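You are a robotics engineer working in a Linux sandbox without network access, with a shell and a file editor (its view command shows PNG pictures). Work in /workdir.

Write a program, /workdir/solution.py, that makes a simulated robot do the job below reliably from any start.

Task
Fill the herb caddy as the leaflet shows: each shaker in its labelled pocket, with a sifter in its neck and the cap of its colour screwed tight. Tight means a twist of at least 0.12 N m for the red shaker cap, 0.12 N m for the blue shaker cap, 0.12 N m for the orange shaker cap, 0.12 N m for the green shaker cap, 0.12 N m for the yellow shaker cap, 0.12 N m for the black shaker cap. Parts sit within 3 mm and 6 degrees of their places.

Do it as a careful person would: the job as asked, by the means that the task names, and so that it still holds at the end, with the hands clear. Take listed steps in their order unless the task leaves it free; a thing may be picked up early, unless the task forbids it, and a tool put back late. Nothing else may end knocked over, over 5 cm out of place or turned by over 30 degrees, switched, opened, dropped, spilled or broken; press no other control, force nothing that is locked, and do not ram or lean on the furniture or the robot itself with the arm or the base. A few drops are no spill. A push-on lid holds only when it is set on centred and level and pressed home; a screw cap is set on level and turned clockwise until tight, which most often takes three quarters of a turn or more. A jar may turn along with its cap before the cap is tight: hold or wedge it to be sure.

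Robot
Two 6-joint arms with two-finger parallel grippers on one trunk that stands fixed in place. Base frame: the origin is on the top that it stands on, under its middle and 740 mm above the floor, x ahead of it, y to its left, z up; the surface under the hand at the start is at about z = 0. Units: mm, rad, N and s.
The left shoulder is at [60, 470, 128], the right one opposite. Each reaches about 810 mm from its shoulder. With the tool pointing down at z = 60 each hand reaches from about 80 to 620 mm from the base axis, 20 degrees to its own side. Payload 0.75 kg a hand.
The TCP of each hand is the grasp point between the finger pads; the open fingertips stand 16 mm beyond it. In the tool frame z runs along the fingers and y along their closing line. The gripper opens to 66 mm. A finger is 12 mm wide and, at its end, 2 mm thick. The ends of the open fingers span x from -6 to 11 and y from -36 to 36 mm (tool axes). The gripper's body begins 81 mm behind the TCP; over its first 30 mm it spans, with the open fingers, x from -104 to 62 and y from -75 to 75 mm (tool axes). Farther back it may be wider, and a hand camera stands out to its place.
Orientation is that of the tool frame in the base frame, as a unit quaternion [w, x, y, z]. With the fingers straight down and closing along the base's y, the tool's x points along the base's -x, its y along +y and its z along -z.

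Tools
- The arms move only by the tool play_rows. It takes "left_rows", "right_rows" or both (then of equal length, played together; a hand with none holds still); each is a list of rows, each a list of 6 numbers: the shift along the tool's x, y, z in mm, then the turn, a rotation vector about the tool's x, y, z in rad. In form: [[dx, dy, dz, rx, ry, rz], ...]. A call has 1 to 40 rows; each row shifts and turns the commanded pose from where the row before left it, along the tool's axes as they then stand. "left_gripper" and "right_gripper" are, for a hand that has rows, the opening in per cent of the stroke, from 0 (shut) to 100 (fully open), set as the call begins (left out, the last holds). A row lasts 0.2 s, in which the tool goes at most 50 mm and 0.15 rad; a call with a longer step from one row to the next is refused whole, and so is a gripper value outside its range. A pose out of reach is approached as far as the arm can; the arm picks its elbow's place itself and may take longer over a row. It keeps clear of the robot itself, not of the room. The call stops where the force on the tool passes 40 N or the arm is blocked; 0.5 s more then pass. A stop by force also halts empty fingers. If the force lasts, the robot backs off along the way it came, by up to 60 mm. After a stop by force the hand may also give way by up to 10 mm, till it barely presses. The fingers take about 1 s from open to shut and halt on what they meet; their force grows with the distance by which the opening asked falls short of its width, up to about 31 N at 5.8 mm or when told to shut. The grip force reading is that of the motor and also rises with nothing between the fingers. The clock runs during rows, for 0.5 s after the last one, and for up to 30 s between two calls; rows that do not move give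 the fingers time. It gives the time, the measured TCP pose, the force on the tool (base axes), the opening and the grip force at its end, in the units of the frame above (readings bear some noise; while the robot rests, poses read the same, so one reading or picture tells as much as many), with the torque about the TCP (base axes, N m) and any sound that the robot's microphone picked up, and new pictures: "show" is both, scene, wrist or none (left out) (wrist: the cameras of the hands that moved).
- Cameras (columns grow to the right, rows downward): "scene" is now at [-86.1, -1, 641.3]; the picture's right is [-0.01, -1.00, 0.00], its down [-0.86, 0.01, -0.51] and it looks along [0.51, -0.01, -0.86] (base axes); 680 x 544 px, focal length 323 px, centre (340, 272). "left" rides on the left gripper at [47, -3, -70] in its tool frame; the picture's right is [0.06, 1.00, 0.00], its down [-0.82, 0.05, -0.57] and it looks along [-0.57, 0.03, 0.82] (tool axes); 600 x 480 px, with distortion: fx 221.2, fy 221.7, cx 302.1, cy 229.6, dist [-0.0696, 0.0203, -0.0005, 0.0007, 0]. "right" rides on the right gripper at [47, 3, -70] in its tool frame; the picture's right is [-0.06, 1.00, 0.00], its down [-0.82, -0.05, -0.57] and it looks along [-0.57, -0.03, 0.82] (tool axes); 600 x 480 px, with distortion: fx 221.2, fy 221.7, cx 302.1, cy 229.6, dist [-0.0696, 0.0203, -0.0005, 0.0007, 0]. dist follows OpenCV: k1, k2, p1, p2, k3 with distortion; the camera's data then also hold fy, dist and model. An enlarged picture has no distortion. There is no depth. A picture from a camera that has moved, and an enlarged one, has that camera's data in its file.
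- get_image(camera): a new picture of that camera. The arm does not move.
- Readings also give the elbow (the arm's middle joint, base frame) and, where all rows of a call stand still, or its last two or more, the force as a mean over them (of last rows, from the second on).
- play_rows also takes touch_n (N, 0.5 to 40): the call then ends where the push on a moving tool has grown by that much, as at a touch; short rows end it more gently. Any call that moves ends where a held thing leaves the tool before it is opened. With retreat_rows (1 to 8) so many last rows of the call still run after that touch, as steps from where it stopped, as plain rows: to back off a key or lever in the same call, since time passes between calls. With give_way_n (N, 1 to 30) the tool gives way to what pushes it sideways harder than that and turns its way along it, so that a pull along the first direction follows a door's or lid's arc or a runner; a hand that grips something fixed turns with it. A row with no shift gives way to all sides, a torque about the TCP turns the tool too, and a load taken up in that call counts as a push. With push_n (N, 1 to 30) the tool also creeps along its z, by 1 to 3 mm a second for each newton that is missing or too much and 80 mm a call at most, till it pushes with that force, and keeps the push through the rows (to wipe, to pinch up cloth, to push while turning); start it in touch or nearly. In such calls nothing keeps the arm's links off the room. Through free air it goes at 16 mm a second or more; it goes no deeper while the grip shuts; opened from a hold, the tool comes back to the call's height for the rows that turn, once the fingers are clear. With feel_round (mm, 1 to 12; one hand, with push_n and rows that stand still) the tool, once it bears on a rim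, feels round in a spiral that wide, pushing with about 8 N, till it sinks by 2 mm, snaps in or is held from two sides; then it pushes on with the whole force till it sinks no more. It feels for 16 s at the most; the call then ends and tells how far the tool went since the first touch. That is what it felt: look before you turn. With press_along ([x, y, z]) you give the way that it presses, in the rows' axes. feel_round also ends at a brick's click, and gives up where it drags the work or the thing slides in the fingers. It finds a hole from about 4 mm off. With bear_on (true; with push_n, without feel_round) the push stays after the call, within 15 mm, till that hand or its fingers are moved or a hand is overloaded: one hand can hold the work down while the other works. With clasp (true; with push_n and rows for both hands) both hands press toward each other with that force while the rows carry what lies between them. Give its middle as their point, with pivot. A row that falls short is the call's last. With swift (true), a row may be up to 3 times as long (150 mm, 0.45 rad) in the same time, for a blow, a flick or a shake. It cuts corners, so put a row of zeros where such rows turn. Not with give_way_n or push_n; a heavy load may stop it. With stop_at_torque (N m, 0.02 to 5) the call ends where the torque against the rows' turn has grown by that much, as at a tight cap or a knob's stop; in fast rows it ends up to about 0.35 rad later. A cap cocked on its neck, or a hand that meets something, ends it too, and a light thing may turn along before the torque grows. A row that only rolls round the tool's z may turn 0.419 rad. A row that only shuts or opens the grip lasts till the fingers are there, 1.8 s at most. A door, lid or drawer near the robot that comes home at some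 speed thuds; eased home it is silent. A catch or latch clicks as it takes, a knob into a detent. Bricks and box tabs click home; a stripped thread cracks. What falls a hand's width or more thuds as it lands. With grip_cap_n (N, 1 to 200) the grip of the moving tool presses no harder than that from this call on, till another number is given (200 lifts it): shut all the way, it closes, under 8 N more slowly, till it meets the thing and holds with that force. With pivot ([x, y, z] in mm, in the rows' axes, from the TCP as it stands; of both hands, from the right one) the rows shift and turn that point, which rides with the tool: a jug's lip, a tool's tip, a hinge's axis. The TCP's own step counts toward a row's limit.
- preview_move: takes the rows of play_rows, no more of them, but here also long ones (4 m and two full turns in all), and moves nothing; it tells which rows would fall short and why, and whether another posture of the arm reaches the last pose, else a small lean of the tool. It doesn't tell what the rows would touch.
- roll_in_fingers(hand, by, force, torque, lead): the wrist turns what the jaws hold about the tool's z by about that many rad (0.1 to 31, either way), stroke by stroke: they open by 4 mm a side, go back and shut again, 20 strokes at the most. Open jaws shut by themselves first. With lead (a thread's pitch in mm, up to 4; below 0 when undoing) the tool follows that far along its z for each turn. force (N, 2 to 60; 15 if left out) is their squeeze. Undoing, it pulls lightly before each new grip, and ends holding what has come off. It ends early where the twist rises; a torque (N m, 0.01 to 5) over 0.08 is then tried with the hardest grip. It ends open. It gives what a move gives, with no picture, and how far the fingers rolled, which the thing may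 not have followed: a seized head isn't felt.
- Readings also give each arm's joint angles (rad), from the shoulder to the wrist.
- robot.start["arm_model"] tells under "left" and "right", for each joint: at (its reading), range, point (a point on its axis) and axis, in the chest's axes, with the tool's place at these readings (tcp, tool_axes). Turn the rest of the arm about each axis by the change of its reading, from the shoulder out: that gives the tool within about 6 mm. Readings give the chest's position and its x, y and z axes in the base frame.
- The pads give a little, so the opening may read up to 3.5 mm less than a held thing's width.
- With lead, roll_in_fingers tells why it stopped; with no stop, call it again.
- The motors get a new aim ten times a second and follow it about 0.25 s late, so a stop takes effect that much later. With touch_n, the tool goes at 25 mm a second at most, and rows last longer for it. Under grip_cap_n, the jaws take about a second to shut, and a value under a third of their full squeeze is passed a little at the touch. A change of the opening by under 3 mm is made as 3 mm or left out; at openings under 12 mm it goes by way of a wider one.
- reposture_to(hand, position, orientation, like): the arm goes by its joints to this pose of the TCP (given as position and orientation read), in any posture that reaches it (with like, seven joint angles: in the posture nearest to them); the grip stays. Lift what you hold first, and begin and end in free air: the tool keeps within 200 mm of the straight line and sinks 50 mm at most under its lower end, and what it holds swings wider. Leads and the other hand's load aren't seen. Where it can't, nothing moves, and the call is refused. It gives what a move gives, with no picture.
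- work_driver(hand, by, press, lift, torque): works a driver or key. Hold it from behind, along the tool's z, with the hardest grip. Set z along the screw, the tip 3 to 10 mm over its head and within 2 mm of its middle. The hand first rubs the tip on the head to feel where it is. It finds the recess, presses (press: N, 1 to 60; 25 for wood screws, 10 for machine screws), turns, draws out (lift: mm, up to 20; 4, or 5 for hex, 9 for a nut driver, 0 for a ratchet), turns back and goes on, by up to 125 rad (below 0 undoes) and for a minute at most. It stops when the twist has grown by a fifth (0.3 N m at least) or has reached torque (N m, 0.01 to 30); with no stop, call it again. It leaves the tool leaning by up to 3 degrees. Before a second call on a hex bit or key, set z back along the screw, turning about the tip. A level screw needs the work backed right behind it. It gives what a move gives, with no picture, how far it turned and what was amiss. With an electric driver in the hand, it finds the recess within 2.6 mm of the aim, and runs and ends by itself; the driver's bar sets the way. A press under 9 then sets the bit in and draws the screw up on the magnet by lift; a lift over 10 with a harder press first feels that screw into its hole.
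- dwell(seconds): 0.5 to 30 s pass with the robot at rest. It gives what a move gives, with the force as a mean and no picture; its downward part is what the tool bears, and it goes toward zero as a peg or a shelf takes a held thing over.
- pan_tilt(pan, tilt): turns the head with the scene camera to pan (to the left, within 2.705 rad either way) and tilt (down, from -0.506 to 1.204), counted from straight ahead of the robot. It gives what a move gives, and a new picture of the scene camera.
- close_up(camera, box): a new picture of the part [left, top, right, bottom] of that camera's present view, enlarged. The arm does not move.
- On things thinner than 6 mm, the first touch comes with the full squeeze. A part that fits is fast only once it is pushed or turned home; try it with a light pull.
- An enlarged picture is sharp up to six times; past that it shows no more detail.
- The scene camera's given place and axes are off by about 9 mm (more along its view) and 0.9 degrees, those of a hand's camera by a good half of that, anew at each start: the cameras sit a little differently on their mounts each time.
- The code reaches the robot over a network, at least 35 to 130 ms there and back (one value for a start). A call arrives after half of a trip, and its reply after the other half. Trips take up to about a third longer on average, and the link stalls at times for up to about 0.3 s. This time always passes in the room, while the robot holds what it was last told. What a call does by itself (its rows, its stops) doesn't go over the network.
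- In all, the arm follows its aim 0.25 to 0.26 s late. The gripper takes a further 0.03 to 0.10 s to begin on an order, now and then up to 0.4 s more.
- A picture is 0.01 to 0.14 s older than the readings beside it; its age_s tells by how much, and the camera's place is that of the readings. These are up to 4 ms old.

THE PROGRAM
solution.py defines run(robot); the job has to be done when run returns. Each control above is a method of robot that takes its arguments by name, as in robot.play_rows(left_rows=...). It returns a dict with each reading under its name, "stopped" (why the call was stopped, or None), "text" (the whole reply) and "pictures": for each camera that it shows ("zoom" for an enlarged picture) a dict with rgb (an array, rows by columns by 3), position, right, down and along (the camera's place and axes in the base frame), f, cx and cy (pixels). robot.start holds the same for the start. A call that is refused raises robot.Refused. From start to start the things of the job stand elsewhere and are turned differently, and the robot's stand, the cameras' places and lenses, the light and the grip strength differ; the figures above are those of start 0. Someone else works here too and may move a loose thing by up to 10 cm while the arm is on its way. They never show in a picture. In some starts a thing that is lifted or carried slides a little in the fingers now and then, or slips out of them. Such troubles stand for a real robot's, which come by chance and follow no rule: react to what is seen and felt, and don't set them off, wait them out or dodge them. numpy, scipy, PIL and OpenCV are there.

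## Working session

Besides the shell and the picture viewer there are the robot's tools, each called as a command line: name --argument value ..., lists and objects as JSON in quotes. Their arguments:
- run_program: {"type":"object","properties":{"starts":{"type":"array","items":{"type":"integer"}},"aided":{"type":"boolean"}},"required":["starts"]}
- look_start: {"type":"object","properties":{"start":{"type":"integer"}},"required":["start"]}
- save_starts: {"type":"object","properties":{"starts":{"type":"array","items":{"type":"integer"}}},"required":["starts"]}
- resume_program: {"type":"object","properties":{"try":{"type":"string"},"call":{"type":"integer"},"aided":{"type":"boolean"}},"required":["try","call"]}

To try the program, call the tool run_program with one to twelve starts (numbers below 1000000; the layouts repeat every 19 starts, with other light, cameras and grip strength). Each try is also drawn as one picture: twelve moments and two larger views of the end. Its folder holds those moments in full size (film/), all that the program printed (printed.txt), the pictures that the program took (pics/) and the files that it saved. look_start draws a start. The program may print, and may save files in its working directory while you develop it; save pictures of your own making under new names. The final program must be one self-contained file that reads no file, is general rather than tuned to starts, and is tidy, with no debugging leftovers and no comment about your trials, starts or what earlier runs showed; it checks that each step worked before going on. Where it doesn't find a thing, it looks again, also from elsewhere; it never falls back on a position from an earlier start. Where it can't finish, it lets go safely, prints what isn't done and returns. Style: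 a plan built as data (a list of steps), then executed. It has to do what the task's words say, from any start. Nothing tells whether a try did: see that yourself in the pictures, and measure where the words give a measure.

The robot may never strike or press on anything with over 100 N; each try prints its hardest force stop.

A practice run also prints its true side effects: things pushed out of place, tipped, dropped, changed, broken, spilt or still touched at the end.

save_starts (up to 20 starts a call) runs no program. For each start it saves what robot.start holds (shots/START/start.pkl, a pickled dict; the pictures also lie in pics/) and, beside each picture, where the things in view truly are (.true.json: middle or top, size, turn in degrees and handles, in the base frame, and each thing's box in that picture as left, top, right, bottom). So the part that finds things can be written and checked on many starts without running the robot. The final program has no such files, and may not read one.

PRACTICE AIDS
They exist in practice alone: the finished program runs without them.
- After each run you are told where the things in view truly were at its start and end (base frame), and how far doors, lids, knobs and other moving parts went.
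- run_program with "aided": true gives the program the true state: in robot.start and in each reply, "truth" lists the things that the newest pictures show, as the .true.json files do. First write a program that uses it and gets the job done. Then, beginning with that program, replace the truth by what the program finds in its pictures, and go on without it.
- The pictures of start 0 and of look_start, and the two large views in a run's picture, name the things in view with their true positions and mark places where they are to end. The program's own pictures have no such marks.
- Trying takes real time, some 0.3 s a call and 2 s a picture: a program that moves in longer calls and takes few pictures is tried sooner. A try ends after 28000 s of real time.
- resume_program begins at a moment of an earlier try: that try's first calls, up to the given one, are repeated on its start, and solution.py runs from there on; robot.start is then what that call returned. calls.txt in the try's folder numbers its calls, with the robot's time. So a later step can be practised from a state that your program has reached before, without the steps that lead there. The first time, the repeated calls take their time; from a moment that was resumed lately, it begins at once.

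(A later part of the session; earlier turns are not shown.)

View /workdir/runs/070_start405/film.png

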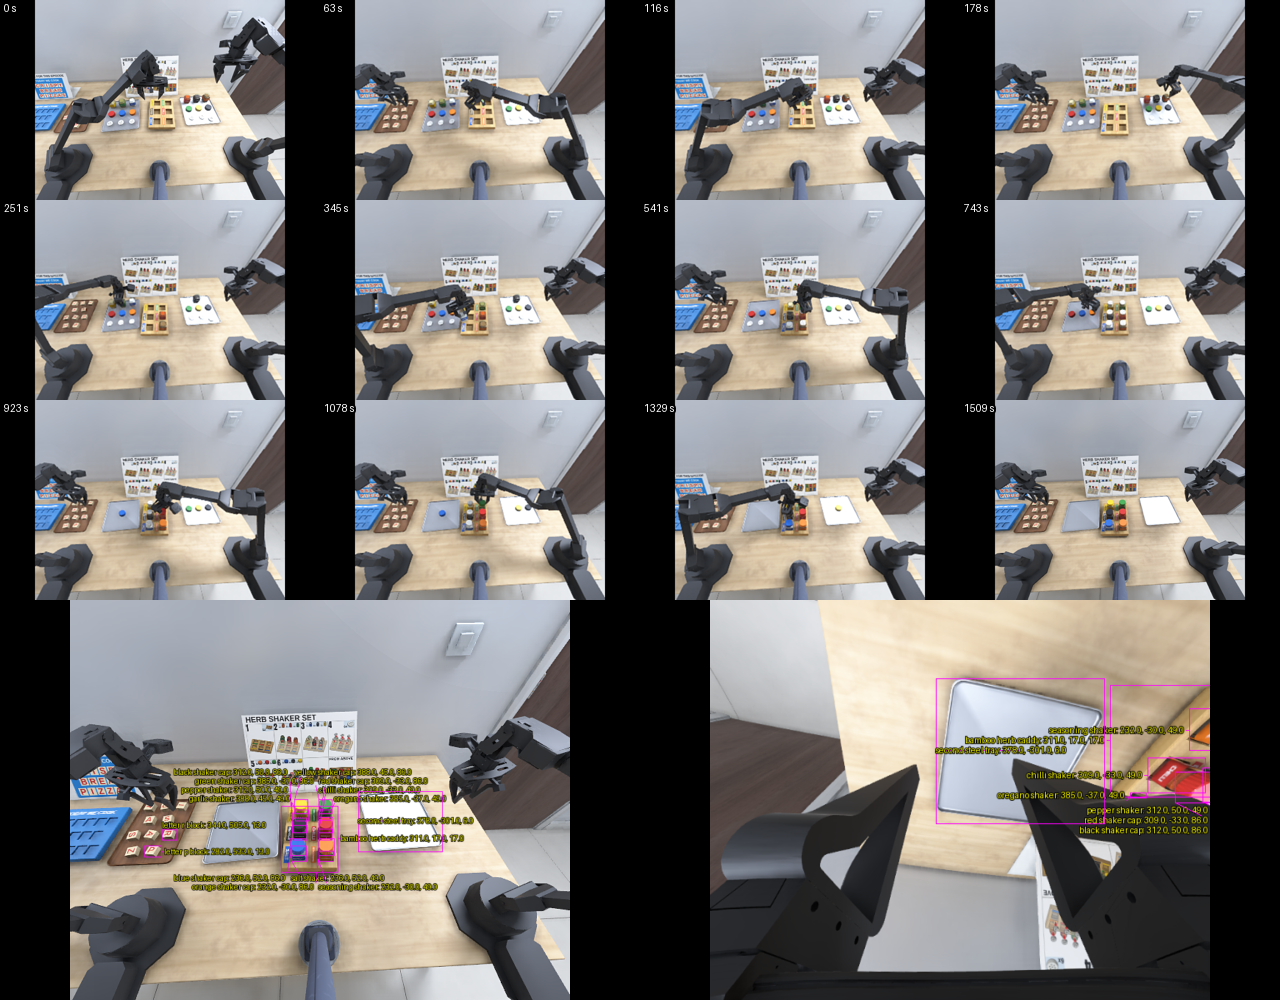

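```bash
cd /workdir && cat src/p6_job.py
```

```text
# ------------------------------------------------------------------ the job

# Each part's way in: how far above its place the last look is taken, the rim is met and nothing can catch
# any more; and how far past its place it is pressed.
Entry = namedtuple("Entry", "view rim inside press")
ENTRIES = {"shaker": Entry(40.0, 20.5, 17.0, 3.0), "sifter": Entry(32.0, 6.0, 3.2, 4.0),
           "cap": Entry(35.0, 14.0, 10.0, 4.0)}
EASY_REACH, WORKING_REACH, LONGEST_SLIDE = 549.0, 557.0, 42.0
# Twists as the wrist reads them, its own friction included: 0.12 N m is asked for, and a gentle one undoes no cap.
GENTLE, FIRM, TIGHT = 0.12, 0.18, 0.35
# How far the wrist rolls, how far it gives for each N m, and how far a shaker turns in its pocket.
WRIST_STOP, WRIST_GIVE, POCKET_PLAY = 2.85, 0.125, 0.12


class Job(Hands):
    """The steps of the plan; each can be called again after a trouble."""

    def __init__(self, robot):
        super().__init__(robot)
        self.doubted = None
        self.tight = set()

    def reach_to(self, places):
        """How far the nearer arm has to reach to each place."""
        return np.min([arm.chain.radius(places) for arm in self.arms], 0)

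    # -- the caddy

    def best_slide(self, pockets):
        """The shift over bare table that brings these pockets within easy reach, the caddy staying near its home."""
        ring = grid(*[np.linspace(-half - 7, half + 7, 25) for half in CADDY_HALF])
        ring = carried(self.caddy, at_height(np.vstack([ring[0], ring[-1], ring[:, 0], ring[:, -1]]), 0))
        eye = self.overview.camera[:3, 3]

        def cost(shift):
            swept = np.vstack([ring + share * shift for share in (0.25, 0.5, 0.75, 1)])
            in_front = swept + (eye - swept) * CADDY_TOP / eye[2]
            swept = swept[np.minimum(self.caddy_gap(swept), self.caddy_gap(in_front)) > 4]
            near = any((apart(swept, place_of(thing)) < 25).any() for thing in self.loose)
            blocked = shift.any() and (near or not self.bare(swept).all())
            strain = max(self.reach_to(pockets + shift).max() - EASY_REACH, 0)
            return 10 * strain + np.linalg.norm(shift) + 1e4 * blocked

        shifts = at_height(grid(np.arange(-90, 1, 3), np.arange(-90, 91, 3)).reshape(-1, 2), 0)
        astray = apart(self.caddy[:3, 3] + shifts, self.caddy_home)
        return min(shifts[astray <= max(LONGEST_SLIDE, *astray[~shifts.any(1)])], key=cost)

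    def draw_caddy_near(self):
        """Slides the caddy a little, if a pocket is beyond both arms' reach, by a wall or a shaker in it."""
        pockets = np.array([self.pocket(colour)[:3, 3] for colour in POCKETS if colour not in self.tight])
        if self.reach_to(pockets).max() < WORKING_REACH:
            return
        if any(arm.held for arm in self.arms):
            self.clear_hands()
        shift = self.best_slide(pockets)
        if np.linalg.norm(shift) < 5:
            return
        if ("shaker", "red") in self.seated:
            handle = standing((*POCKETS["red"], POCKET_FLOOR + GRASPS["shaker"].height))
        else:
            handle = standing((*np.mean([POCKETS["red"], POCKETS["black"]], 0), CADDY_TOP - 13 + TIP))
        arm = self.use(self.nearer_arm(carried(self.caddy, handle[:3, 3])))
        own = min((0, np.pi), key=lambda own: abs(arm.chain.roll_for(self.caddy[:3, 3], yaw_of(self.caddy) + own)))
        handle = handle @ pointing_down(3 * heading(own), own)
        for height in (SAFE_HEIGHT + 20, handle[2, 3] + 30):
            arm.travel(raised(self.caddy @ handle, height), SAFE_HEIGHT, 56)
            self.check_caddy(arm)
        arm.move(self.caddy @ handle, speed=12)
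        arm.grip(0)
        if not 33 < arm.opening < 46:
            raise Trouble("the fingers did not close on the caddy")
        tool, lead = arm.tool, shift
        for _ in range(5):
            arm.move(shifted(tool, lead), speed=5, free=False)
            left = shift - at_height(arm.tool[:3, 3] - tool[:3, 3], 0)
            if left @ shift < 2.5 * np.linalg.norm(shift):
                break
            lead = lead + 0.7 * left
        self.caddy = shifted(self.caddy, at_height(arm.tool[:3, 3] - tool[:3, 3], 0))
        self.let_go(arm)
        self.check_caddy(arm)

    # -- bringing a part

    def fetch(self, kind, colour):
        """Takes a part into a hand that reaches its pocket, by way of the table if it lies too far off."""
        self.draw_caddy_near()
        pocket = self.pocket(colour)[:3, 3]
        able = [arm for arm in self.arms if arm.chain.radius(pocket) < WORKING_REACH] or [self.nearer_arm(pocket)]

        def taker(thing):
            arms = [arm for arm in able if arm.chain.radius(place_of(thing)) < PICKING_REACH]
            return min(arms or self.arms, key=lambda arm: arm.chain.radius(place_of(thing)))

        holder = next((arm for arm in self.arms if arm.held), None)
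        if holder is None:
            things = [thing for thing in self.loose if thing.kind == kind and thing.colour in (colour, None)]
            if not things:
                raise Trouble(f"no {kind} is to be found")
            takers = [taker(thing) for thing in things]
            thing = min(things, key=lambda thing: (slant_of(thing.pose) > 0.1, taker(thing) not in able,
                                                   -takers.count(taker(thing)), apart(place_of(thing), pocket)))
            holder = taker(thing)
            self.pick(holder, thing)
        for _ in range(3):
            if holder in able and not askew(holder.held):
                return self.use(holder)
            thing = self.set_down(holder, self.arms)
            holder = taker(thing)
            self.pick(holder, thing)
        raise Trouble(f"the {kind} cannot be brought to its place")

    # -- putting it in

    def note_shaker(self, colour, seen):
        """Keeps where a shaker stands, as far as its pocket's play allows."""
        seat = inverse(self.caddy) @ seen
        place = POCKETS[colour] + np.clip(seat[:2, 3] - POCKETS[colour], -2.5, 2.5)
        self.seated["shaker", colour] = standing(at_height(place, POCKET_FLOOR), yaw_of(seat))

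    def check_shaker(self, arm, colour):
        """Measures where a shaker stands in its pocket, if enough of it shows."""
        shaker = self.caddy @ self.seated["shaker", colour]
        view = self.towards(arm, arm.look(carried(shaker, 1.2 * body_of("shaker"))), shaker[:3, 3])
        fit = find_near(view, "shaker", colour, shaker, 2, IN_POCKET)
        if fit is not None:
            self.note_shaker(colour, fit.pose)

    def insert(self, arm, colour):
        """Lowers the held part into its place, and keeps hold of it."""
        kind = arm.held.kind
        place = self.seat_for(kind, colour)
        yaw = self.carry(arm, place, ENTRIES[kind].view, place[:3, 3] - self.caddy[:3, 3])
        for attempt in range(5):
            self.check_caddy(arm)
            if kind != "shaker":
                self.check_shaker(arm, colour)
            if not self.check_held(arm, doubted=attempt > 0) or askew(arm.held):
                raise Trouble(f"the {kind} does not sit well in the fingers")
            place = self.seat_for(kind, colour)
            if self.lower(arm, place, self.wind_up(arm) if kind == "cap" else yaw, feel=attempt > 1):
                self.seat(kind, colour, yaw_of(arm.tool @ arm.held.pose))
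                return
            arm.relax()
            arm.move(raised(arm.tool, self.holding(arm, place, yaw, ENTRIES[kind].view)[2, 3]), speed=10, free=False)
            arm.move(self.holding(arm, place, yaw, ENTRIES[kind].view))
        raise Trouble(f"the {kind} does not go in")

    def lower(self, arm, place, yaw, feel):
        """Centres the held part over the rim and lets it in, if need be by feeling round; True if it is home."""
        entry = ENTRIES[arm.held.kind]

        def height():
            return (arm.tool @ arm.held.pose)[2, 3] - place[2, 3]

        def below(level):
            return height() < level and apart((arm.tool @ arm.held.pose)[:3, 3], place[:3, 3]) < 6

        hover = arm.over(self.holding(arm, place, yaw, entry.rim), 5)
        arm.move(hover, speed=10)
        arm.settle(hover, arm.held.pose[:3, 3], level=0.6)
        for depth in (1, 3, 5.5):
            if not below(entry.inside):
                arm.dip(height() - entry.inside + depth)
        if feel and not below(entry.inside):
            arm.let_feel(arm.rows([STILL] * 3, push_n=10, feel_round=3))
            arm.relax()
        if not below(entry.inside):
            return False
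        if height() > 7:
            arm.move(arm.over(self.holding(arm, place, yaw), 3), speed=6, free=False)
        for _ in range(4):
            before = height()
            arm.dip(min(before, 6) + entry.press)
            if not 2.5 < height() < before - 2:
                break
        if arm.held.kind != "shaker":
            self.check_held(arm)
        return below(3.5) and slant_of(arm.tool @ arm.held.pose) < 0.12

    def confirm(self, arm, kind, colour):
        """Looks whether a part that has been let go sits in its place, and gives its pose.

        After a second look in vain the part is taken out again or, if it is not seen, counts as loose;
        only a cap that was felt to be tight is left as it is.
        """
        caddy = self.fit_caddy(arm, arm.look(), on_table(self.caddy), NEAR_BY)
        self.caddy = self.caddy if caddy is None else caddy
        place = self.caddy @ self.seated[kind, colour]
        seen = self.sight(arm, Thing(kind, colour, place), 10, STANDING)
        again, self.doubted = self.doubted == (kind, colour), None
        if seen and sits(seen, place):
            if kind == "shaker":
                self.note_shaker(colour, seen.pose)
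            return seen.pose
        if not again:
            self.doubted = kind, colour
            self.seek_caddy(arm)
        elif colour in self.tight:
            return place
        else:
            del self.seated[kind, colour]
            if seen:
                self.pick(arm, seen._replace(colour=None if kind == "sifter" else colour))
        raise Trouble(f"the {kind} does not sit in its place")

    def is_seated(self, kind, colour):
        """Whether a part is in its place; first, with empty hands, all that is missing is sought."""
        if not any(arm.held for arm in self.arms):
            self.search()
        return (kind, colour) in self.seated

    def put_in(self, kind, colour):
        if not self.is_seated(kind, colour):
            arm = self.fetch(kind, colour)
            self.insert(arm, colour)
            self.let_go(arm)
        else:
            arm = self.hover_over(colour)
        self.confirm(arm, kind, colour)

    def hover_over(self, colour):
        pocket = self.pocket(colour)[:3, 3]
        arm = self.use(self.nearer_arm(pocket))
        roll = np.clip(arm.chain.roll_for(pocket, bearing(pocket - self.caddy[:3, 3])), -FULL_ROLL, FULL_ROLL)
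        yaw = bearing(pocket - arm.chain.shoulder) + roll
        arm.travel(pointing_down(at_height(pocket, SAFE_HEIGHT), yaw), SAFE_HEIGHT, STROKE)
        return arm

    # -- screwing a cap

    def wind_up(self, arm):
        """Rolls the free hand back as far as it goes; gives its heading."""
        arm.roll(-FULL_ROLL - arm.wrist, 0.35)
        return yaw_of(arm.tool)

    def nip_up(self, arm):
        """Turns on in small steps, reading the twist at rest; True once it is high, or has long been firm."""
        firm = 0
        for step in range(30):
            if arm.wrist > WRIST_STOP + 0.06 or step > 5 and not firm:
                break
            arm.roll(0.025, 0.025)
            firm += arm.twist > FIRM
            if firm >= (2 if arm.twist > TIGHT else 20):
                return True
        return False

    def ease_back(self, arm):
        """Turns a shaker by its tight cap back to the middle of its play, gently as long as it is wedged."""
        start = arm.wrist
        arm.roll(-WRIST_GIVE * arm.twist, 0.025)
        for _ in range(25):
            if arm.wrist < start - POCKET_PLAY / 3:
                arm.roll(start - POCKET_PLAY - arm.wrist, 0.025)
                return
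            arm.roll(-0.008 if arm.twist > -GENTLE else 0.0, 0.025)

    def twist(self, arm, colour):
        """Turns a gripped cap until it is tight or the wrist can go no farther; the square pocket holds the shaker."""
        start, seat = arm.wrist, self.seated["cap", colour]
        for _ in range(5):
            if arm.wrist > WRIST_STOP - 0.05 or not fingers_on(arm, "cap"):
                break
            arm.roll(min(3.8, WRIST_STOP - arm.wrist), 0.1, THREAD_PITCH, stop_at_torque=0.1)
            if (arm.reply["stopped"] or arm.twist > FIRM) and self.nip_up(arm):
                self.tight.add(colour)
                self.ease_back(arm)
                break
        sunk = np.inf if colour in self.tight else THREAD_PITCH * (arm.wrist - start) / (2 * np.pi)
        self.seated["cap", colour] = shifted(seat, -min(sunk, seat[2, 3] - POCKET_FLOOR - SCREWED_DOWN) * UP)
        self.let_go(arm, STROKE)

    def screw_on(self, colour):
        if not self.is_seated("cap", colour):
            arm = self.fetch("cap", colour)
            self.insert(arm, colour)
            arm.held = None
            self.twist(arm, colour)
        else:
            arm = self.hover_over(colour)
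        for _ in range(4):
            seen = self.confirm(arm, "cap", colour)
            if colour in self.tight:
                return
            self.close_on(arm, Thing("cap", colour, standing(seen[:3, 3])), self.wind_up(arm))
            if self.seated["cap", colour][2, 3] > POCKET_FLOOR + NECK - 1:
                arm.dip(ENTRIES["cap"].press)
            self.twist(arm, colour)
        raise Trouble("the cap does not get tight")

    # -- troubles and the end

    def recover(self, afresh):
        """Frees the hands and looks at everything anew; a thing still held is set down only to start afresh."""
        for arm in self.arms:
            if arm.held:
                arm.move(raised(arm.tool, SAFE_HEIGHT - TIP + arm.load[:, 2].max()), speed=20, free=False)
            else:
                self.let_go(arm)
        self.survey()
        if afresh:
            self.clear_hands()

    def clear_hands(self):
        """Leaves both hands empty and clear of the work."""
        for arm in self.arms:
            if arm.held:
                self.set_down(arm, [arm])
            self.park(arm)


ORDER = ("orange", "red", "green", "blue", "black", "yellow")
Step = namedtuple("Step", "words action arguments")
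PLAN = ([Step("find the caddy and its parts", Job.survey, ())]
        + [Step(f"calibrate the {side} arm", Job.calibrate, (side,)) for side in ("right", "left")]
        + [Step("look for any part that the head did not find", Job.search, ())]
        + [Step(f"stand the {colour} shaker in its pocket", Job.put_in, ("shaker", colour)) for colour in ORDER]
        + [Step(f"put a sifter in the {colour} shaker", Job.put_in, ("sifter", colour)) for colour in ORDER]
        + [Step(f"screw the {colour} cap tight", Job.screw_on, (colour,)) for colour in ORDER]
        + [Step("clear the hands", Job.clear_hands, ())])
ATTEMPTS = 7


def carry_out(job, step):
    """Tries a step, again after each trouble; True once it has worked."""
    for attempt in range(ATTEMPTS):
        try:
            if attempt:
                job.recover(afresh=attempt > 1)
            step.action(job, *step.arguments)
            return True
        except (Trouble, job.robot.Refused, ValueError) as trouble:
            print(f"{step.words}: {trouble}")
    return False


def run(robot):
    job = Job(robot)
    for number, step in enumerate(PLAN):
        if not carry_out(job, step):
            carry_out(job, PLAN[-1])
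            print("Not done: " + "; ".join(step.words for step in PLAN[number:-1]))
            return
    print("The caddy is filled.")
```

```bash
cd /workdir && ls runs | tail -40; cat runs/063_start310/out.txt | head -120
```

```text
061_start147
061_start304
061_start306
061_start308
061_start310
061_start311
062_start147
062_start152
062_start301
062_start304
062_start308
062_start310
063_start310
063_start320
063_start321
063_start322
063_start323
063_start324
063_start325
063_start326
063_start327
063_start328
064_start310
065_start310
066_start310
067_start310
068_start325
069_start310
070_start400
070_start401
070_start402
070_start403
070_start404
070_start405
070_start406
070_start407
070_start408
070_start409
070_start410
070_start411
STEP 0 find the caddy and its parts call 0 t 0 real 0
    gather ([('cap', 'black')], [('cap', 'black', '[ 381.4 -384.6   14.8]', 0), ('cap', 'black', '[ 368.6 -374.1   30.6]', 94)]) #8-8
  caddy [349.1 -41.9   0. ] y177.9 t0.0 loose 17
STEP 1 calibrate the right arm call 8 t 7.4 real 89
STEP 2 calibrate the left arm call 32 t 74.5 real 131
STEP 3 look for any part that the head did not find call 58 t 118.9 real 162
      see cap black w20 [-2.2  0.2  2.  -0.1  0.   0.5] s1.00 n89 #63
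    examine ('[ 379.2 -384.3   16.8]', 'slant 0') #62-63
STEP 4 stand the orange shaker in its pocket call 63 t 130.0 real 173
    best_slide (array([-21.,  36.,   0.]), np.float64(595.4230266872996), np.float64(554.1323353186169)) #63-63
    check_caddy [-0.2 -0.   0.1  0. ] #65-66
    check_caddy [ 0.1  0.2  0.  -0. ] #67-68
    check_caddy [ 0.5 -1.  -0.3 -0. ] #76-77
      see shaker orange w20 [-0.8 -0.8  2.2 -0.   0.   0.7] s0.72 n78 #80
    examine ('[ 452.8 -381.4   43.2]', 'slant 0') #79-80
      see shaker orange w8 [ 0.2 -0.1  0.3  0.1 -0.1 -0.3] s0.80 n86 #82
      see shaker orange w8 [ 0.1 -0.  -2.   0.1 -0.1 -0.2] s0.86 n70 #91
    check_held [ 2.  -0.1 58.9] y90.2 t0.2 p0 #90-91
    pick ('right', 'shaker', 'orange', '[ 453.4 -380.7    4. ] y10.3 t0.2', 41.4) #77-91
    check_caddy [-0.2  0.3  0.  -0. ] #95-96
      see shaker orange w8 [-0.1 -0.4 -2.  -0.3  0.1 -0.3] s0.79 n64 #97
    check_held [ 1.9  0.4 58.9] y90.3 t0.3 p0 #96-97
    dip ('9.1', '[ -0.1  -0.3 -11. ]', [-3.1, -7.5, -1.7]) #104-105
    dip ('4.4', '[ 0.2  0.3 -1.2]', [-5.7, -11.4, 8.0]) #106-107
    lower (True, '[ 1.1  0.8  0.2 -0.1 -0. ]', 'r474') #97-107
      see shaker orange w10 [ 1.3  0.8  0.2 -0.  -0.1  0.1] s0.85 n94 #112
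    confirm [-1.3 -0.9  0.2] y-89.9 t0.1 #110-112
STEP 5 stand the red shaker in its pocket call 112 t 200.9 real 237
      see shaker red w20 [-1.1 -0.6  4.2  0.   0.1  0.1] s0.85 n93 #115
    examine ('[ 447.3 -237.6   43.9]', 'slant 0') #114-115
      see shaker red w8 [-0.2 -0.2 -1.1  0.1 -0.  -0.2] s0.93 n102 #117
      see shaker red w8 [ 0.1  0.3 -0.8 -0.  -0.2  0.2] s0.77 n62 #123
    check_held [ 2.5 -0.1 57.9] y-0.2 t0.3 p0 #122-123
    pick ('right', 'shaker', 'red', '[ 448.3 -237.     2.7] y87.4 t0.1', 41.4) #112-123
    check_caddy [-0.4  0.1 -0.   0.1] #126-127
      see shaker red w8 [ 0.2 -0.5 -1.2 -0.7  0.2 -0.3] s0.78 n63 #128
    check_held [ 2.5 -0.5 58.3] y0.3 t0.7 p-0 #127-128
    dip ('8.3', '[-0.1 -0.3 -6.7]', [-2.4, -4.2, -1.0]) #129-130
    dip ('3.7', '[-0.3 -0.2 -1.4]', [-1.3, -1.6, 1.1]) #130-131
    dip ('5.0', '[ 0.2  0.1 -1.5]', [-2.4, -2.9, 4.0]) #132-133
    lower (True, '[0.5 0.  0.6 0.7 0.2]', 'r505') #128-133
      see shaker red w10 [ 0.2 -0.4 -0.2 -0.  -0.   0.8] s0.82 n91 #138
    confirm [-0.2  0.4 -0.2] y-178.7 t0.0 #136-138
STEP 6 stand the green shaker in its pocket call 138 t 234.1 real 270
      see shaker green w20 [-0.3  0.9  1.3  0.1 -0.2 -0.2] s0.90 n100 #143
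    examine ('[430.9 244.   41.1]', 'slant 0') #142-143
      see shaker green w8 [ 0.1 -0.  -0.2  0.  -0.   0.1] s0.91 n101 #145
      see shaker green w8 [ 0.1  0.1  0.1  0.6 -0.1  0.1] s0.84 n67 #150
    check_held [ 3.4  0.1 57.9] y-90.1 t0.4 p-0 #149-150
    pick ('left', 'shaker', 'green', '[431.3 243.    2.8] y7.8 t0.2', 41.4) #138-150
      see shaker green w8 [-0.2 -0.   0.   0.4  0.2  0.1] s0.87 n69 #155
    check_held [ 3.2 -0.2 58. ] y-90.1 t0.2 p-0 #154-155
    touch_down ('[ 130.2 -102.3   37.2]', 'slant 0', 'pitch -0', '[ 0.2 -2.1  0.7 -0.4  0.1 -0.1]') #155-157
    set_down [ 130.1 -102.5    0. ] y-0.1 t0.0 #150-160
      see shaker green w20 [-0.1 -0.3 -0.6 -0.1 -0.  -0.2] s0.80 n87 #165
    examine ('[ 130.  -102.8   36.4]', 'slant 0') #164-165
      see shaker green w8 [ 0.1 -0.3  0.6 -0.  -0.   0.1] s0.89 n99 #167
      see shaker green w8 [-0.1  0.1 -0.1  0.1  0.3  0.3] s0.84 n68 #172
    check_held [ 3.8  0.1 57. ] y89.7 t0.3 p-0 #171-172
    pick ('right', 'shaker', 'green', '[ 130.1 -102.5    0. ] y-0.1 t0.0', 41.4) #160-172
    check_caddy [ 0.2 -0.2  0.1 -0.1] #175-176
      see shaker green w8 [ 0.2 -1.  -1.  -1.   0.2 -0.1] s0.76 n62 #177
    check_held [ 3.7 -1.  57.9] y90.0 t1.0 p-0 #176-177
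    dip ('8.4', '[-0.1 -0.5 -4.7]', [-1.0, -1.5, 1.0]) #184-185
    dip ('5.7', '[ 0.3 -0.4 -2. ]', [-0.8, -1.1, 2.1]) #185-186
    dip ('6.2', '[-0.3 -1.  -5.2]', [-6.3, -8.5, -1.6]) #186-187
    dip ('4.7', '[-0.2 -0.7 -2.1]', [-0.7, 0.3, 3.1]) #188-189
    lower (True, '[-0.9 -1.1 -0.4  0.1  0.3]', 'r544') #177-189
      see shaker green w10 [-1.1  0.1 -0.3  0.   0.2  0.8] s0.67 n73 #194
    confirm [ 1.1 -0.  -0.3] y90.8 t0.2 #192-194
STEP 7 stand the blue shaker in its pocket call 194 t 312.1 real 344
      see shaker blue w20 [-0.1  0.2  0.2 -0.   0.1 -0.6] s0.88 n100 #199
    examine ('[436.  171.8  39.9]', 'slant 0') #198-199
      see shaker blue w8 [ 0.  -0.3  0.5 -0.1  0.2  0.3] s0.95 n105 #201
      see shaker blue w8 [ 1.   0.2 -0.3 -0.  -0.5 -0.4] s0.86 n67 #207
    check_held [ 4.2  0.1 58.5] y-179.6 t1.0 p-1 #206-207
    pick ('left', 'shaker', 'blue', '[436.1 171.6   2.7] y12.1 t0.1', 41.4) #194-207
    check_caddy [-0.2 -0.2  0.1 -0.1] #210-211
      see shaker blue w8 [-0.4 -1.1  0.2 -0.4  0.5 -0.4] s0.88 n70 #212
    check_held [ 4.3  0.3 58. ] y-179.6 t1.0 p-1 #211-212
    dip ('9.4', '[-0.2  0.1 -7.9]', [-0.5, 0.2, 0.9]) #216-217
    dip ('3.5', '[ 0.  -0.5 -1.3]', [-0.3, -0.5, 2.3]) #217-218
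    dip ('5.5', '[-0.2 -0.1 -2.3]', [-1.1, 1.3, 7.5]) #219-220
    lower (True, '[-0.2 -0.4  0.2  0.1  0.3]', 'r456') #212-220
      see shaker blue w10 [-0.1  0.2 -1.6  0.1 -0.   0.6] s0.68 n76 #225
    confirm [ 0.1 -0.1 -1.6] y90.6 t0.1 #223-225
STEP 8 stand the black shaker in its pocket call 225 t 362.2 real 392
      see shaker black w20 [-1.7  0.   2.   0.   0.  -0.3] s0.85 n94 #230
    examine ('[ 450.1 -309.3   41.3]', 'slant 0') #229-230
      see shaker black w8 [ 0.3  0.   0.4 -0.1 -0.  -0.4] s0.90 n100 #232
      see shaker black w8 [ 0.1  0.7  1.1  0.5 -0.2  0.5] s0.70 n57 #237
    check_held [ 2.6 -0.1 56.4] y89.5 t0.5 p0 #236-237
    pick ('right', 'shaker', 'black', '[ 451.8 -309.4    2.3] y6.5 t0.1', 41.4) #225-237
      see shaker black w8 [-0.3  0.6  1.1  0.4  0.2  0.7] s0.82 n66 #242
    check_held [ 2.7  0.3 56.3] y89.3 t0.5 p0 #241-242
    touch_down ('[125.9 -98.6  37. ]', 'slant 0', 'pitch 0', '[ 0.9  1.4 -0.9  0.  -0.   0.3]') #242-244
    set_down [125.9 -98.6   0. ] y0.3 t0.0 #237-247
      see shaker black w20 [ 0.4  0.3  1.9 -0.1 -0.1 -0.2] s0.91 n103 #252
    examine ('[126.2 -98.2  38.9]', 'slant 0') #251-252
      see shaker black w8 [ 0.2  0.1  0.3 -0.1 -0.  -0.2] s0.85 n94 #254
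      see shaker black w8 [-0.1 -0.6 -1.8 -0.3  0.1  0.3] s0.74 n60 #263
    check_held [ 2.1 -0.1 59.4] y-90.3 t0.4 p0 #262-263
    pick ('left', 'shaker', 'black', '[125.9 -98.6   0. ] y0.3 t0.0', 41.4) #247-263
    check_caddy [ 0.  -0.   0.2  0.1] #266-267
      see shaker black w8 [ 0.7 -0.2 -1.5 -0.  -0.5 -0. ] s0.67 n55 #268
    check_held [ 2.  -0.1 59.1] y-90.0 t0.7 p1 #267-268
    dip ('9.1', '[-0.2  0.  -7.4]', [-1.8, 3.5, 3.7]) #273-274
    dip ('3.7', '[-0.   0.  -0.1]', [-2.1, 4.0, 5.8]) #274-275
    dip ('6.1', '[-0.2  0.6 -5.6]', [-3.2, 5.8, -1.3]) #275-276
    dip ('5.4', '[-0.5 -0.  -2.8]', [-5.2, 7.3, 2.2]) #277-278
    lower (True, '[-0.5 -0.4 -0.4  0.   0.1]', 'r493') #268-278
      see shaker black w10 [-0.4 -0.2 -0.7 -0.  -0.   0.8] s0.71 n79 #283
    confirm [ 0.4  0.2 -0.7] y-89.3 t0.0 #281-283
STEP 9 stand the yellow shaker in its pocket call 283 t 447.5 real 475
      see shaker yellow w20 [-0.9  0.5  1.9  0.1 -0.1  0.6] s0.93 n104 #286
    examine ('[426.3 315.9  40.8]', 'slant 0') #285-286
      see shaker yellow w8 [ 0.1  0.   0.  -0.2 -0.2  0.2] s0.93 n103 #288
      see shaker yellow w8 [-0.2  0.   1.   0.2  0.3 -0. ] s0.81 n62 #293
    check_held [ 2.9 -0.2 57.4] y-90.0 t0.4 p-0 #292-293
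    pick ('left', 'shaker', 'yellow', '[427.2 315.4   1.9] y-1.9 t0.1', 41.4) #283-293
```

```bash
cd /workdir && grep -n "best_slide\|check_caddy\|seek_caddy\|caddy \[" runs/063_start310/out.txt | awk '{print}' | head -80; ls runs/063_start310; grep -n "^#\?6[3-9]\|^#\?7[0-8]" runs/063_start310/moves.txt | head -30
```

```text
3:  caddy [349.1 -41.9   0. ] y177.9 t0.0 loose 17
10:    best_slide (array([-21.,  36.,   0.]), np.float64(595.4230266872996), np.float64(554.1323353186169)) #63-63
11:    check_caddy [-0.2 -0.   0.1  0. ] #65-66
12:    check_caddy [ 0.1  0.2  0.  -0. ] #67-68
13:    check_caddy [ 0.5 -1.  -0.3 -0. ] #76-77
20:    check_caddy [-0.2  0.3  0.  -0. ] #95-96
35:    check_caddy [-0.4  0.1 -0.   0.1] #126-127
61:    check_caddy [ 0.2 -0.2  0.1 -0.1] #175-176
78:    check_caddy [-0.2 -0.2  0.1 -0.1] #210-211
104:    check_caddy [ 0.  -0.   0.2  0.1] #266-267
131:    check_caddy [-0.2 -0.1 -0.2 -0. ] #319-320
146:    check_caddy [-0.2  0.   0.3 -0. ] #347-348
166:    check_caddy [-0.5  0.4 -0.7 -0. ] #379-380
184:    check_caddy [-0.4 -0.  -0.1  0.1] #406-407
204:    check_caddy [ 0.1 -0.   0.4 -0. ] #434-435
222:    check_caddy [-0.2  0.  -0.6  0. ] #463-464
250:    check_caddy [ 0.1  0.2 -0.1  0. ] #516-517
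270:    check_caddy [ 0.1 -0.3  0.3 -0.1] #545-546
312:    check_caddy [-0.2 -0.3 -0.2  0. ] #641-642
344:    check_caddy [0.4 0.1 0.3 0.1] #702-703
376:    check_caddy [-0.2 -0.1  0.3 -0. ] #774-775
417:    check_caddy [ 0.5 -0.1  0.2 -0. ] #864-865
459:    check_caddy [-0.2 -0.3 -0.   0.1] #970-971
calls.txt
film
film.png
fit_0408_shaker.pkl
fit_0436_shaker.pkl
fit_0600_shaker.pkl
fit_0688_shaker.pkl
fit_0704_shaker.pkl
fit_0755_shaker.pkl
fit_0776_shaker.pkl
fit_0825_shaker.pkl
fit_0928_shaker.pkl
fit_1023_shaker.pkl
joints.pkl
moves.txt
out.txt
pics
printed.txt
solution.py
sq_black.pkl
sq_blue.pkl
sq_green.pkl
sq_orange.pkl
sq_red.pkl
sq_yellow.pkl
state_01.pkl
state_02.pkl
state_03.pkl
state_04.pkl
state_05.pkl
state_06.pkl
state_07.pkl
state_08.pkl
state_09.pkl
state_10.pkl
state_11.pkl
state_12.pkl
state_13.pkl
state_14.pkl
state_15.pkl
state_16.pkl
state_17.pkl
state_18.pkl
state_19.pkl
state_20.pkl
state_21.pkl
state_22.pkl
state_end.pkl
52:64 135.6 repo right 0 {} [382.8, -375.3, 129.7] q7 0.202 F [3.1, 0.5, -0.3] Mz 0.02 op 56.1 0.0  
53:65 139.4 play right 16 {'right_gripper': 84.84848484848484} [353.4, -34.2, 149.6] q7 1.021 F [-6.8, -10.3, -4.1] Mz 0.04 op 56.1 0.1  
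54:67 141.0 play right 4 {'right_gripper': 84.84848484848484} [353.2, -32.3, 67.1] q7 1.033 F [1.1, 0.4, 2.2] Mz 0.03 op 56.1 0.1  
55:69 142.9 play right 5 {} [352.9, -32.9, 36.7] q7 1.03 F [0.4, 2.3, 2.8] Mz -0.02 op 56.1 0.0  
56:70 144.8 play right 1 {'right_gripper': 0.0} [352.0, -33.1, 34.1] q7 1.03 F [-3.3, -5.4, 0.7] Mz 0.03 op 38.2 32.7  
57:71 147.8 play right 12 {} [343.0, -6.1, 33.3] q7 1.107 F [-4.5, -13.3, -1.9] Mz -0.07 op 38.2 33.0  
58:72 150.0 play right 8 {} [336.3, 0.6, 33.3] q7 1.127 F [-3.0, -12.6, 1.3] Mz -0.01 op 38.2 33.2  
59:73 152.1 play right 7 {} [316.1, 13.1, 33.3] q7 1.131 F [-2.2, -4.5, -3.7] Mz 0.06 op 38.2 33.5  
60:74 153.1 play right 2 {} [316.1, 13.1, 33.3] q7 1.131 F [-3.4, -6.1, -4.1] Mz 0.03 op 38.2 33.1  
61:75 154.1 play right 1 {'right_gripper': 77.57575757575758} [315.9, 13.2, 33.4] q7 1.131 F [-0.7, -2.5, -1.3] Mz 0.04 op 51.2 0.1  
62:76 156.2 play right 7 {} [314.4, 13.3, 131.4] q7 1.133 F [-6.5, -12.1, -3.9] Mz -0.02 op 51.2 0.0  
63:78 157.2 repo right 0 {} [314.2, 13.2, 133.2] q7 1.133 F [0.3, -0.6, 0.5] Mz -0.02 op 51.2 0.0  
475:631 909.7 repo right 0 {} [131.0, -81.8, 133.8] q7 0.326 F [0.4, -1.1, -1.3] Mz 0.03 op 55.9 0.1  
476:632 913.5 play right 16 {'right_gripper': 84.84848484848484} [127.2, -79.3, 47.5] q7 1.525 F [0.7, 1.3, 3.6] Mz -0.05 op 55.9 0.0  
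477:634 915.1 play right 4 {} [129.5, -81.0, 21.7] q7 1.513 F [0.4, 1.8, 3.0] Mz -0.05 op 55.9 0.1  
478:635 916.7 play right 1 {'right_gripper': 0.0} [129.5, -81.0, 21.4] q7 1.513 F [0.4, 3.2, 7.0] Mz 0.03 op 41.8 33.1  
479:636 917.9 play right 3 {} [130.7, -81.9, 37.2] q7 1.51 F [-0.3, -1.0, -5.8] Mz 0.01 op 41.8 32.1  
480:637 918.7 repo right 0 {} [130.7, -81.1, 37.5] q7 1.508 F [-0.1, 4.5, 0.4] Mz 0.01 op 41.8 32.4  
481:639 921.7 play right 9 {} [174.7, -142.7, 56.8] q7 1.778 F [2.2, 7.6, -0.7] Mz 0.03 op 41.8 32.8  
482:640 924.5 play right 11 {} [277.8, -90.3, 123.8] q7 2.15 F [-4.0, -6.2, -1.8] Mz -0.02 op 41.8 32.9  
483:641 926.3 play right 5 {} [317.1, -29.1, 137.0] q7 2.367 F [-4.1, -8.9, -2.5] Mz -0.01 op 41.8 33.2  
484:645 931.0 play right 16 {} [316.4, -28.8, 132.5] q7 -2.794 F [0.3, 2.3, 0.0] Mz -0.03 op 41.8 32.8  
485:646 932.2 play right 3 {} [312.2, -27.8, 117.0] q7 -2.791 F [7.0, 12.1, 0.9] Mz 0.0 op 41.8 32.8  
486:647 933.2 play right 2 {} [313.2, -28.6, 119.5] q7 -2.78 F [6.4, 10.4, 0.8] Mz 0.04 op 41.8 32.9  
487:648 934.2 play right 2 {} [313.1, -26.9, 119.7] q7 -2.787 F [3.3, 7.0, 1.6] Mz -0.01 op 41.8 32.7  
488:649 935.2 play right 2 {} [312.6, -27.7, 119.5] q7 -2.782 F [0.6, 2.3, 0.2] Mz 0.01 op 41.8 32.5  
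489:650 936.3 play right 2 {} [312.3, -28.2, 119.5] q7 -2.782 F [3.3, 6.8, 0.7] Mz 0.0 op 41.8 32.9  
490:651 937.5 play right 3 {} [311.8, -29.3, 112.4] q7 -2.782 F [-0.4, 2.0, 2.6] Mz -0.03 op 41.8 33.2  
491:652 938.7 play right 3 {} [311.9, -29.4, 110.1] q7 -2.782 F [-0.1, 1.6, 2.5] Mz -0.01 op 41.8 32.7  
492:653 939.9 play right 3 {} [311.9, -27.7, 104.3] q7 -2.791 F [0.6, 1.0, 2.4] Mz -0.02 op 41.8 33.0  
```

```bash
cd /workdir && sed -n 55,85p runs/063_start310/moves.txt; ls runs/070_start405; sed -n 55,85p runs/070_start405/calls.txt | cut -c1-260
```

```text
69 142.9 play right 5 {} [352.9, -32.9, 36.7] q7 1.03 F [0.4, 2.3, 2.8] Mz -0.02 op 56.1 0.0  
70 144.8 play right 1 {'right_gripper': 0.0} [352.0, -33.1, 34.1] q7 1.03 F [-3.3, -5.4, 0.7] Mz 0.03 op 38.2 32.7  
71 147.8 play right 12 {} [343.0, -6.1, 33.3] q7 1.107 F [-4.5, -13.3, -1.9] Mz -0.07 op 38.2 33.0  
72 150.0 play right 8 {} [336.3, 0.6, 33.3] q7 1.127 F [-3.0, -12.6, 1.3] Mz -0.01 op 38.2 33.2  
73 152.1 play right 7 {} [316.1, 13.1, 33.3] q7 1.131 F [-2.2, -4.5, -3.7] Mz 0.06 op 38.2 33.5  
74 153.1 play right 2 {} [316.1, 13.1, 33.3] q7 1.131 F [-3.4, -6.1, -4.1] Mz 0.03 op 38.2 33.1  
75 154.1 play right 1 {'right_gripper': 77.57575757575758} [315.9, 13.2, 33.4] q7 1.131 F [-0.7, -2.5, -1.3] Mz 0.04 op 51.2 0.1  
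76 156.2 play right 7 {} [314.4, 13.3, 131.4] q7 1.133 F [-6.5, -12.1, -3.9] Mz -0.02 op 51.2 0.0  
78 157.2 repo right 0 {} [314.2, 13.2, 133.2] q7 1.133 F [0.3, -0.6, 0.5] Mz -0.02 op 51.2 0.0  
79 164.6 play right 34 {'right_gripper': 90.9090909090909} [456.3, -366.8, 133.3] q7 -1.477 F [7.7, 1.9, 1.2] Mz 0.02 op 60.3 0.1  
81 165.8 play right 2 {'right_gripper': 90.9090909090909} [456.5, -363.4, 105.9] q7 -1.484 F [1.1, 0.8, 4.0] Mz -0.01 op 60.3 0.1  
83 167.2 play right 2 {} [454.2, -364.4, 106.6] q7 -1.478 F [-4.8, -0.9, -1.8] Mz 0.02 op 60.3 0.0  
84 168.2 play right 2 {} [454.3, -364.4, 106.8] q7 -1.478 F [-1.2, 0.4, -2.2] Mz 0.04 op 60.3 0.0  
85 169.2 play right 2 {} [454.7, -366.3, 106.7] q7 -1.484 F [-1.0, 0.2, -1.4] Mz 0.01 op 60.3 0.1  
86 171.0 play right 6 {} [454.5, -367.9, 63.1] q7 -1.485 F [1.1, 0.7, 3.4] Mz 0.06 op 60.3 0.1  
87 172.1 play right 2 {} [454.4, -367.1, 62.9] q7 -1.489 F [0.1, -0.7, -1.0] Mz 0.06 op 60.3 0.2  
88 173.8 play right 1 {'right_gripper': 0.0} [454.3, -367.1, 63.0] q7 -1.489 F [2.0, 0.6, 0.9] Mz 0.02 op 41.4 32.3  
89 175.2 play right 3 {} [452.0, -367.9, 74.5] q7 -1.489 F [1.0, 1.3, -6.0] Mz 0.01 op 41.4 32.4  
90 176.0 repo right 0 {} [452.4, -367.9, 74.6] q7 -1.489 F [5.2, 1.0, -1.3] Mz -0.03 op 41.4 32.5  
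92 178.9 play right 9 {} [361.2, -339.5, 104.2] q7 -1.573 F [7.1, 3.0, -1.1] Mz 0.04 op 41.4 32.8  
93 180.9 play right 7 {} [295.5, -213.3, 87.3] q7 -1.707 F [-3.9, -5.1, -1.6] Mz 0.03 op 41.4 32.6  
94 183.3 play right 8 {} [238.1, -107.6, 108.7] q7 -1.824 F [-2.9, -5.4, -2.7] Mz -0.01 op 41.4 33.2  
95 185.2 play right 6 {} [233.9, -26.0, 107.9] q7 -1.887 F [-3.6, -8.1, -2.2] Mz 0.01 op 41.4 33.0  
98 187.1 play right 3 {} [235.4, -23.5, 96.9] q7 -1.899 F [0.7, 1.4, 1.7] Mz 0.0 op 41.4 32.6  
99 188.1 play right 2 {} [235.0, -25.5, 96.7] q7 -1.899 F [-1.6, -4.6, -3.3] Mz 0.0 op 41.4 32.6  
100 189.1 play right 2 {} [235.3, -24.9, 97.0] q7 -1.899 F [-2.1, -5.3, -3.0] Mz -0.01 op 41.4 32.4  
101 190.2 play right 2 {} [235.4, -24.7, 97.2] q7 -1.899 F [-1.8, -5.4, -2.8] Mz 0.01 op 41.4 32.3  
102 191.2 play right 2 {} [234.4, -23.5, 97.4] q7 -1.901 F [0.6, 4.3, 0.1] Mz 0.01 op 41.4 33.1  
103 192.3 play right 2 {} [235.5, -22.8, 96.1] q7 -1.901 F [-1.2, -2.6, 0.7] Mz 0.0 op 41.4 32.7  
104 193.3 play right 2 {} [235.5, -24.4, 95.3] q7 -1.901 F [-0.6, -1.0, -2.0] Mz -0.01 op 41.4 32.7  
105 194.6 play right 3 {} [235.5, -24.7, 84.3] q7 -1.902 F [-3.1, -7.5, -1.7] Mz 0.0 op 41.4 32.6  
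calls.txt
film
film.png
pics
printed.txt
solution.py
55 116.5 s get_image
56 117.6 s reposture_to
57 120.4 s play_rows
58 120.5 s get_image
59 121.7 s reposture_to
60 129.1 s play_rows
61 129.9 s reposture_to
62 135.1 s play_rows
63 135.2 s close_up
64 143.0 s reposture_to
65 151.0 s play_rows
66 151.1 s get_image
67 152.7 s play_rows
68 152.8 s get_image
69 154.5 s play_rows
70 156.2 s play_rows
71 159.2 s play_rows
72 161.8 s play_rows
73 164.0 s play_rows
74 165.1 s play_rows
75 166.1 s play_rows
76 168.1 s play_rows
77 168.2 s get_image
78 169.1 s reposture_to
79 176.6 s play_rows
80 176.7 s close_up
81 177.9 s play_rows
82 178.0 s close_up
83 180.0 s play_rows
84 181.0 s play_rows
85 182.7 s play_rows
```

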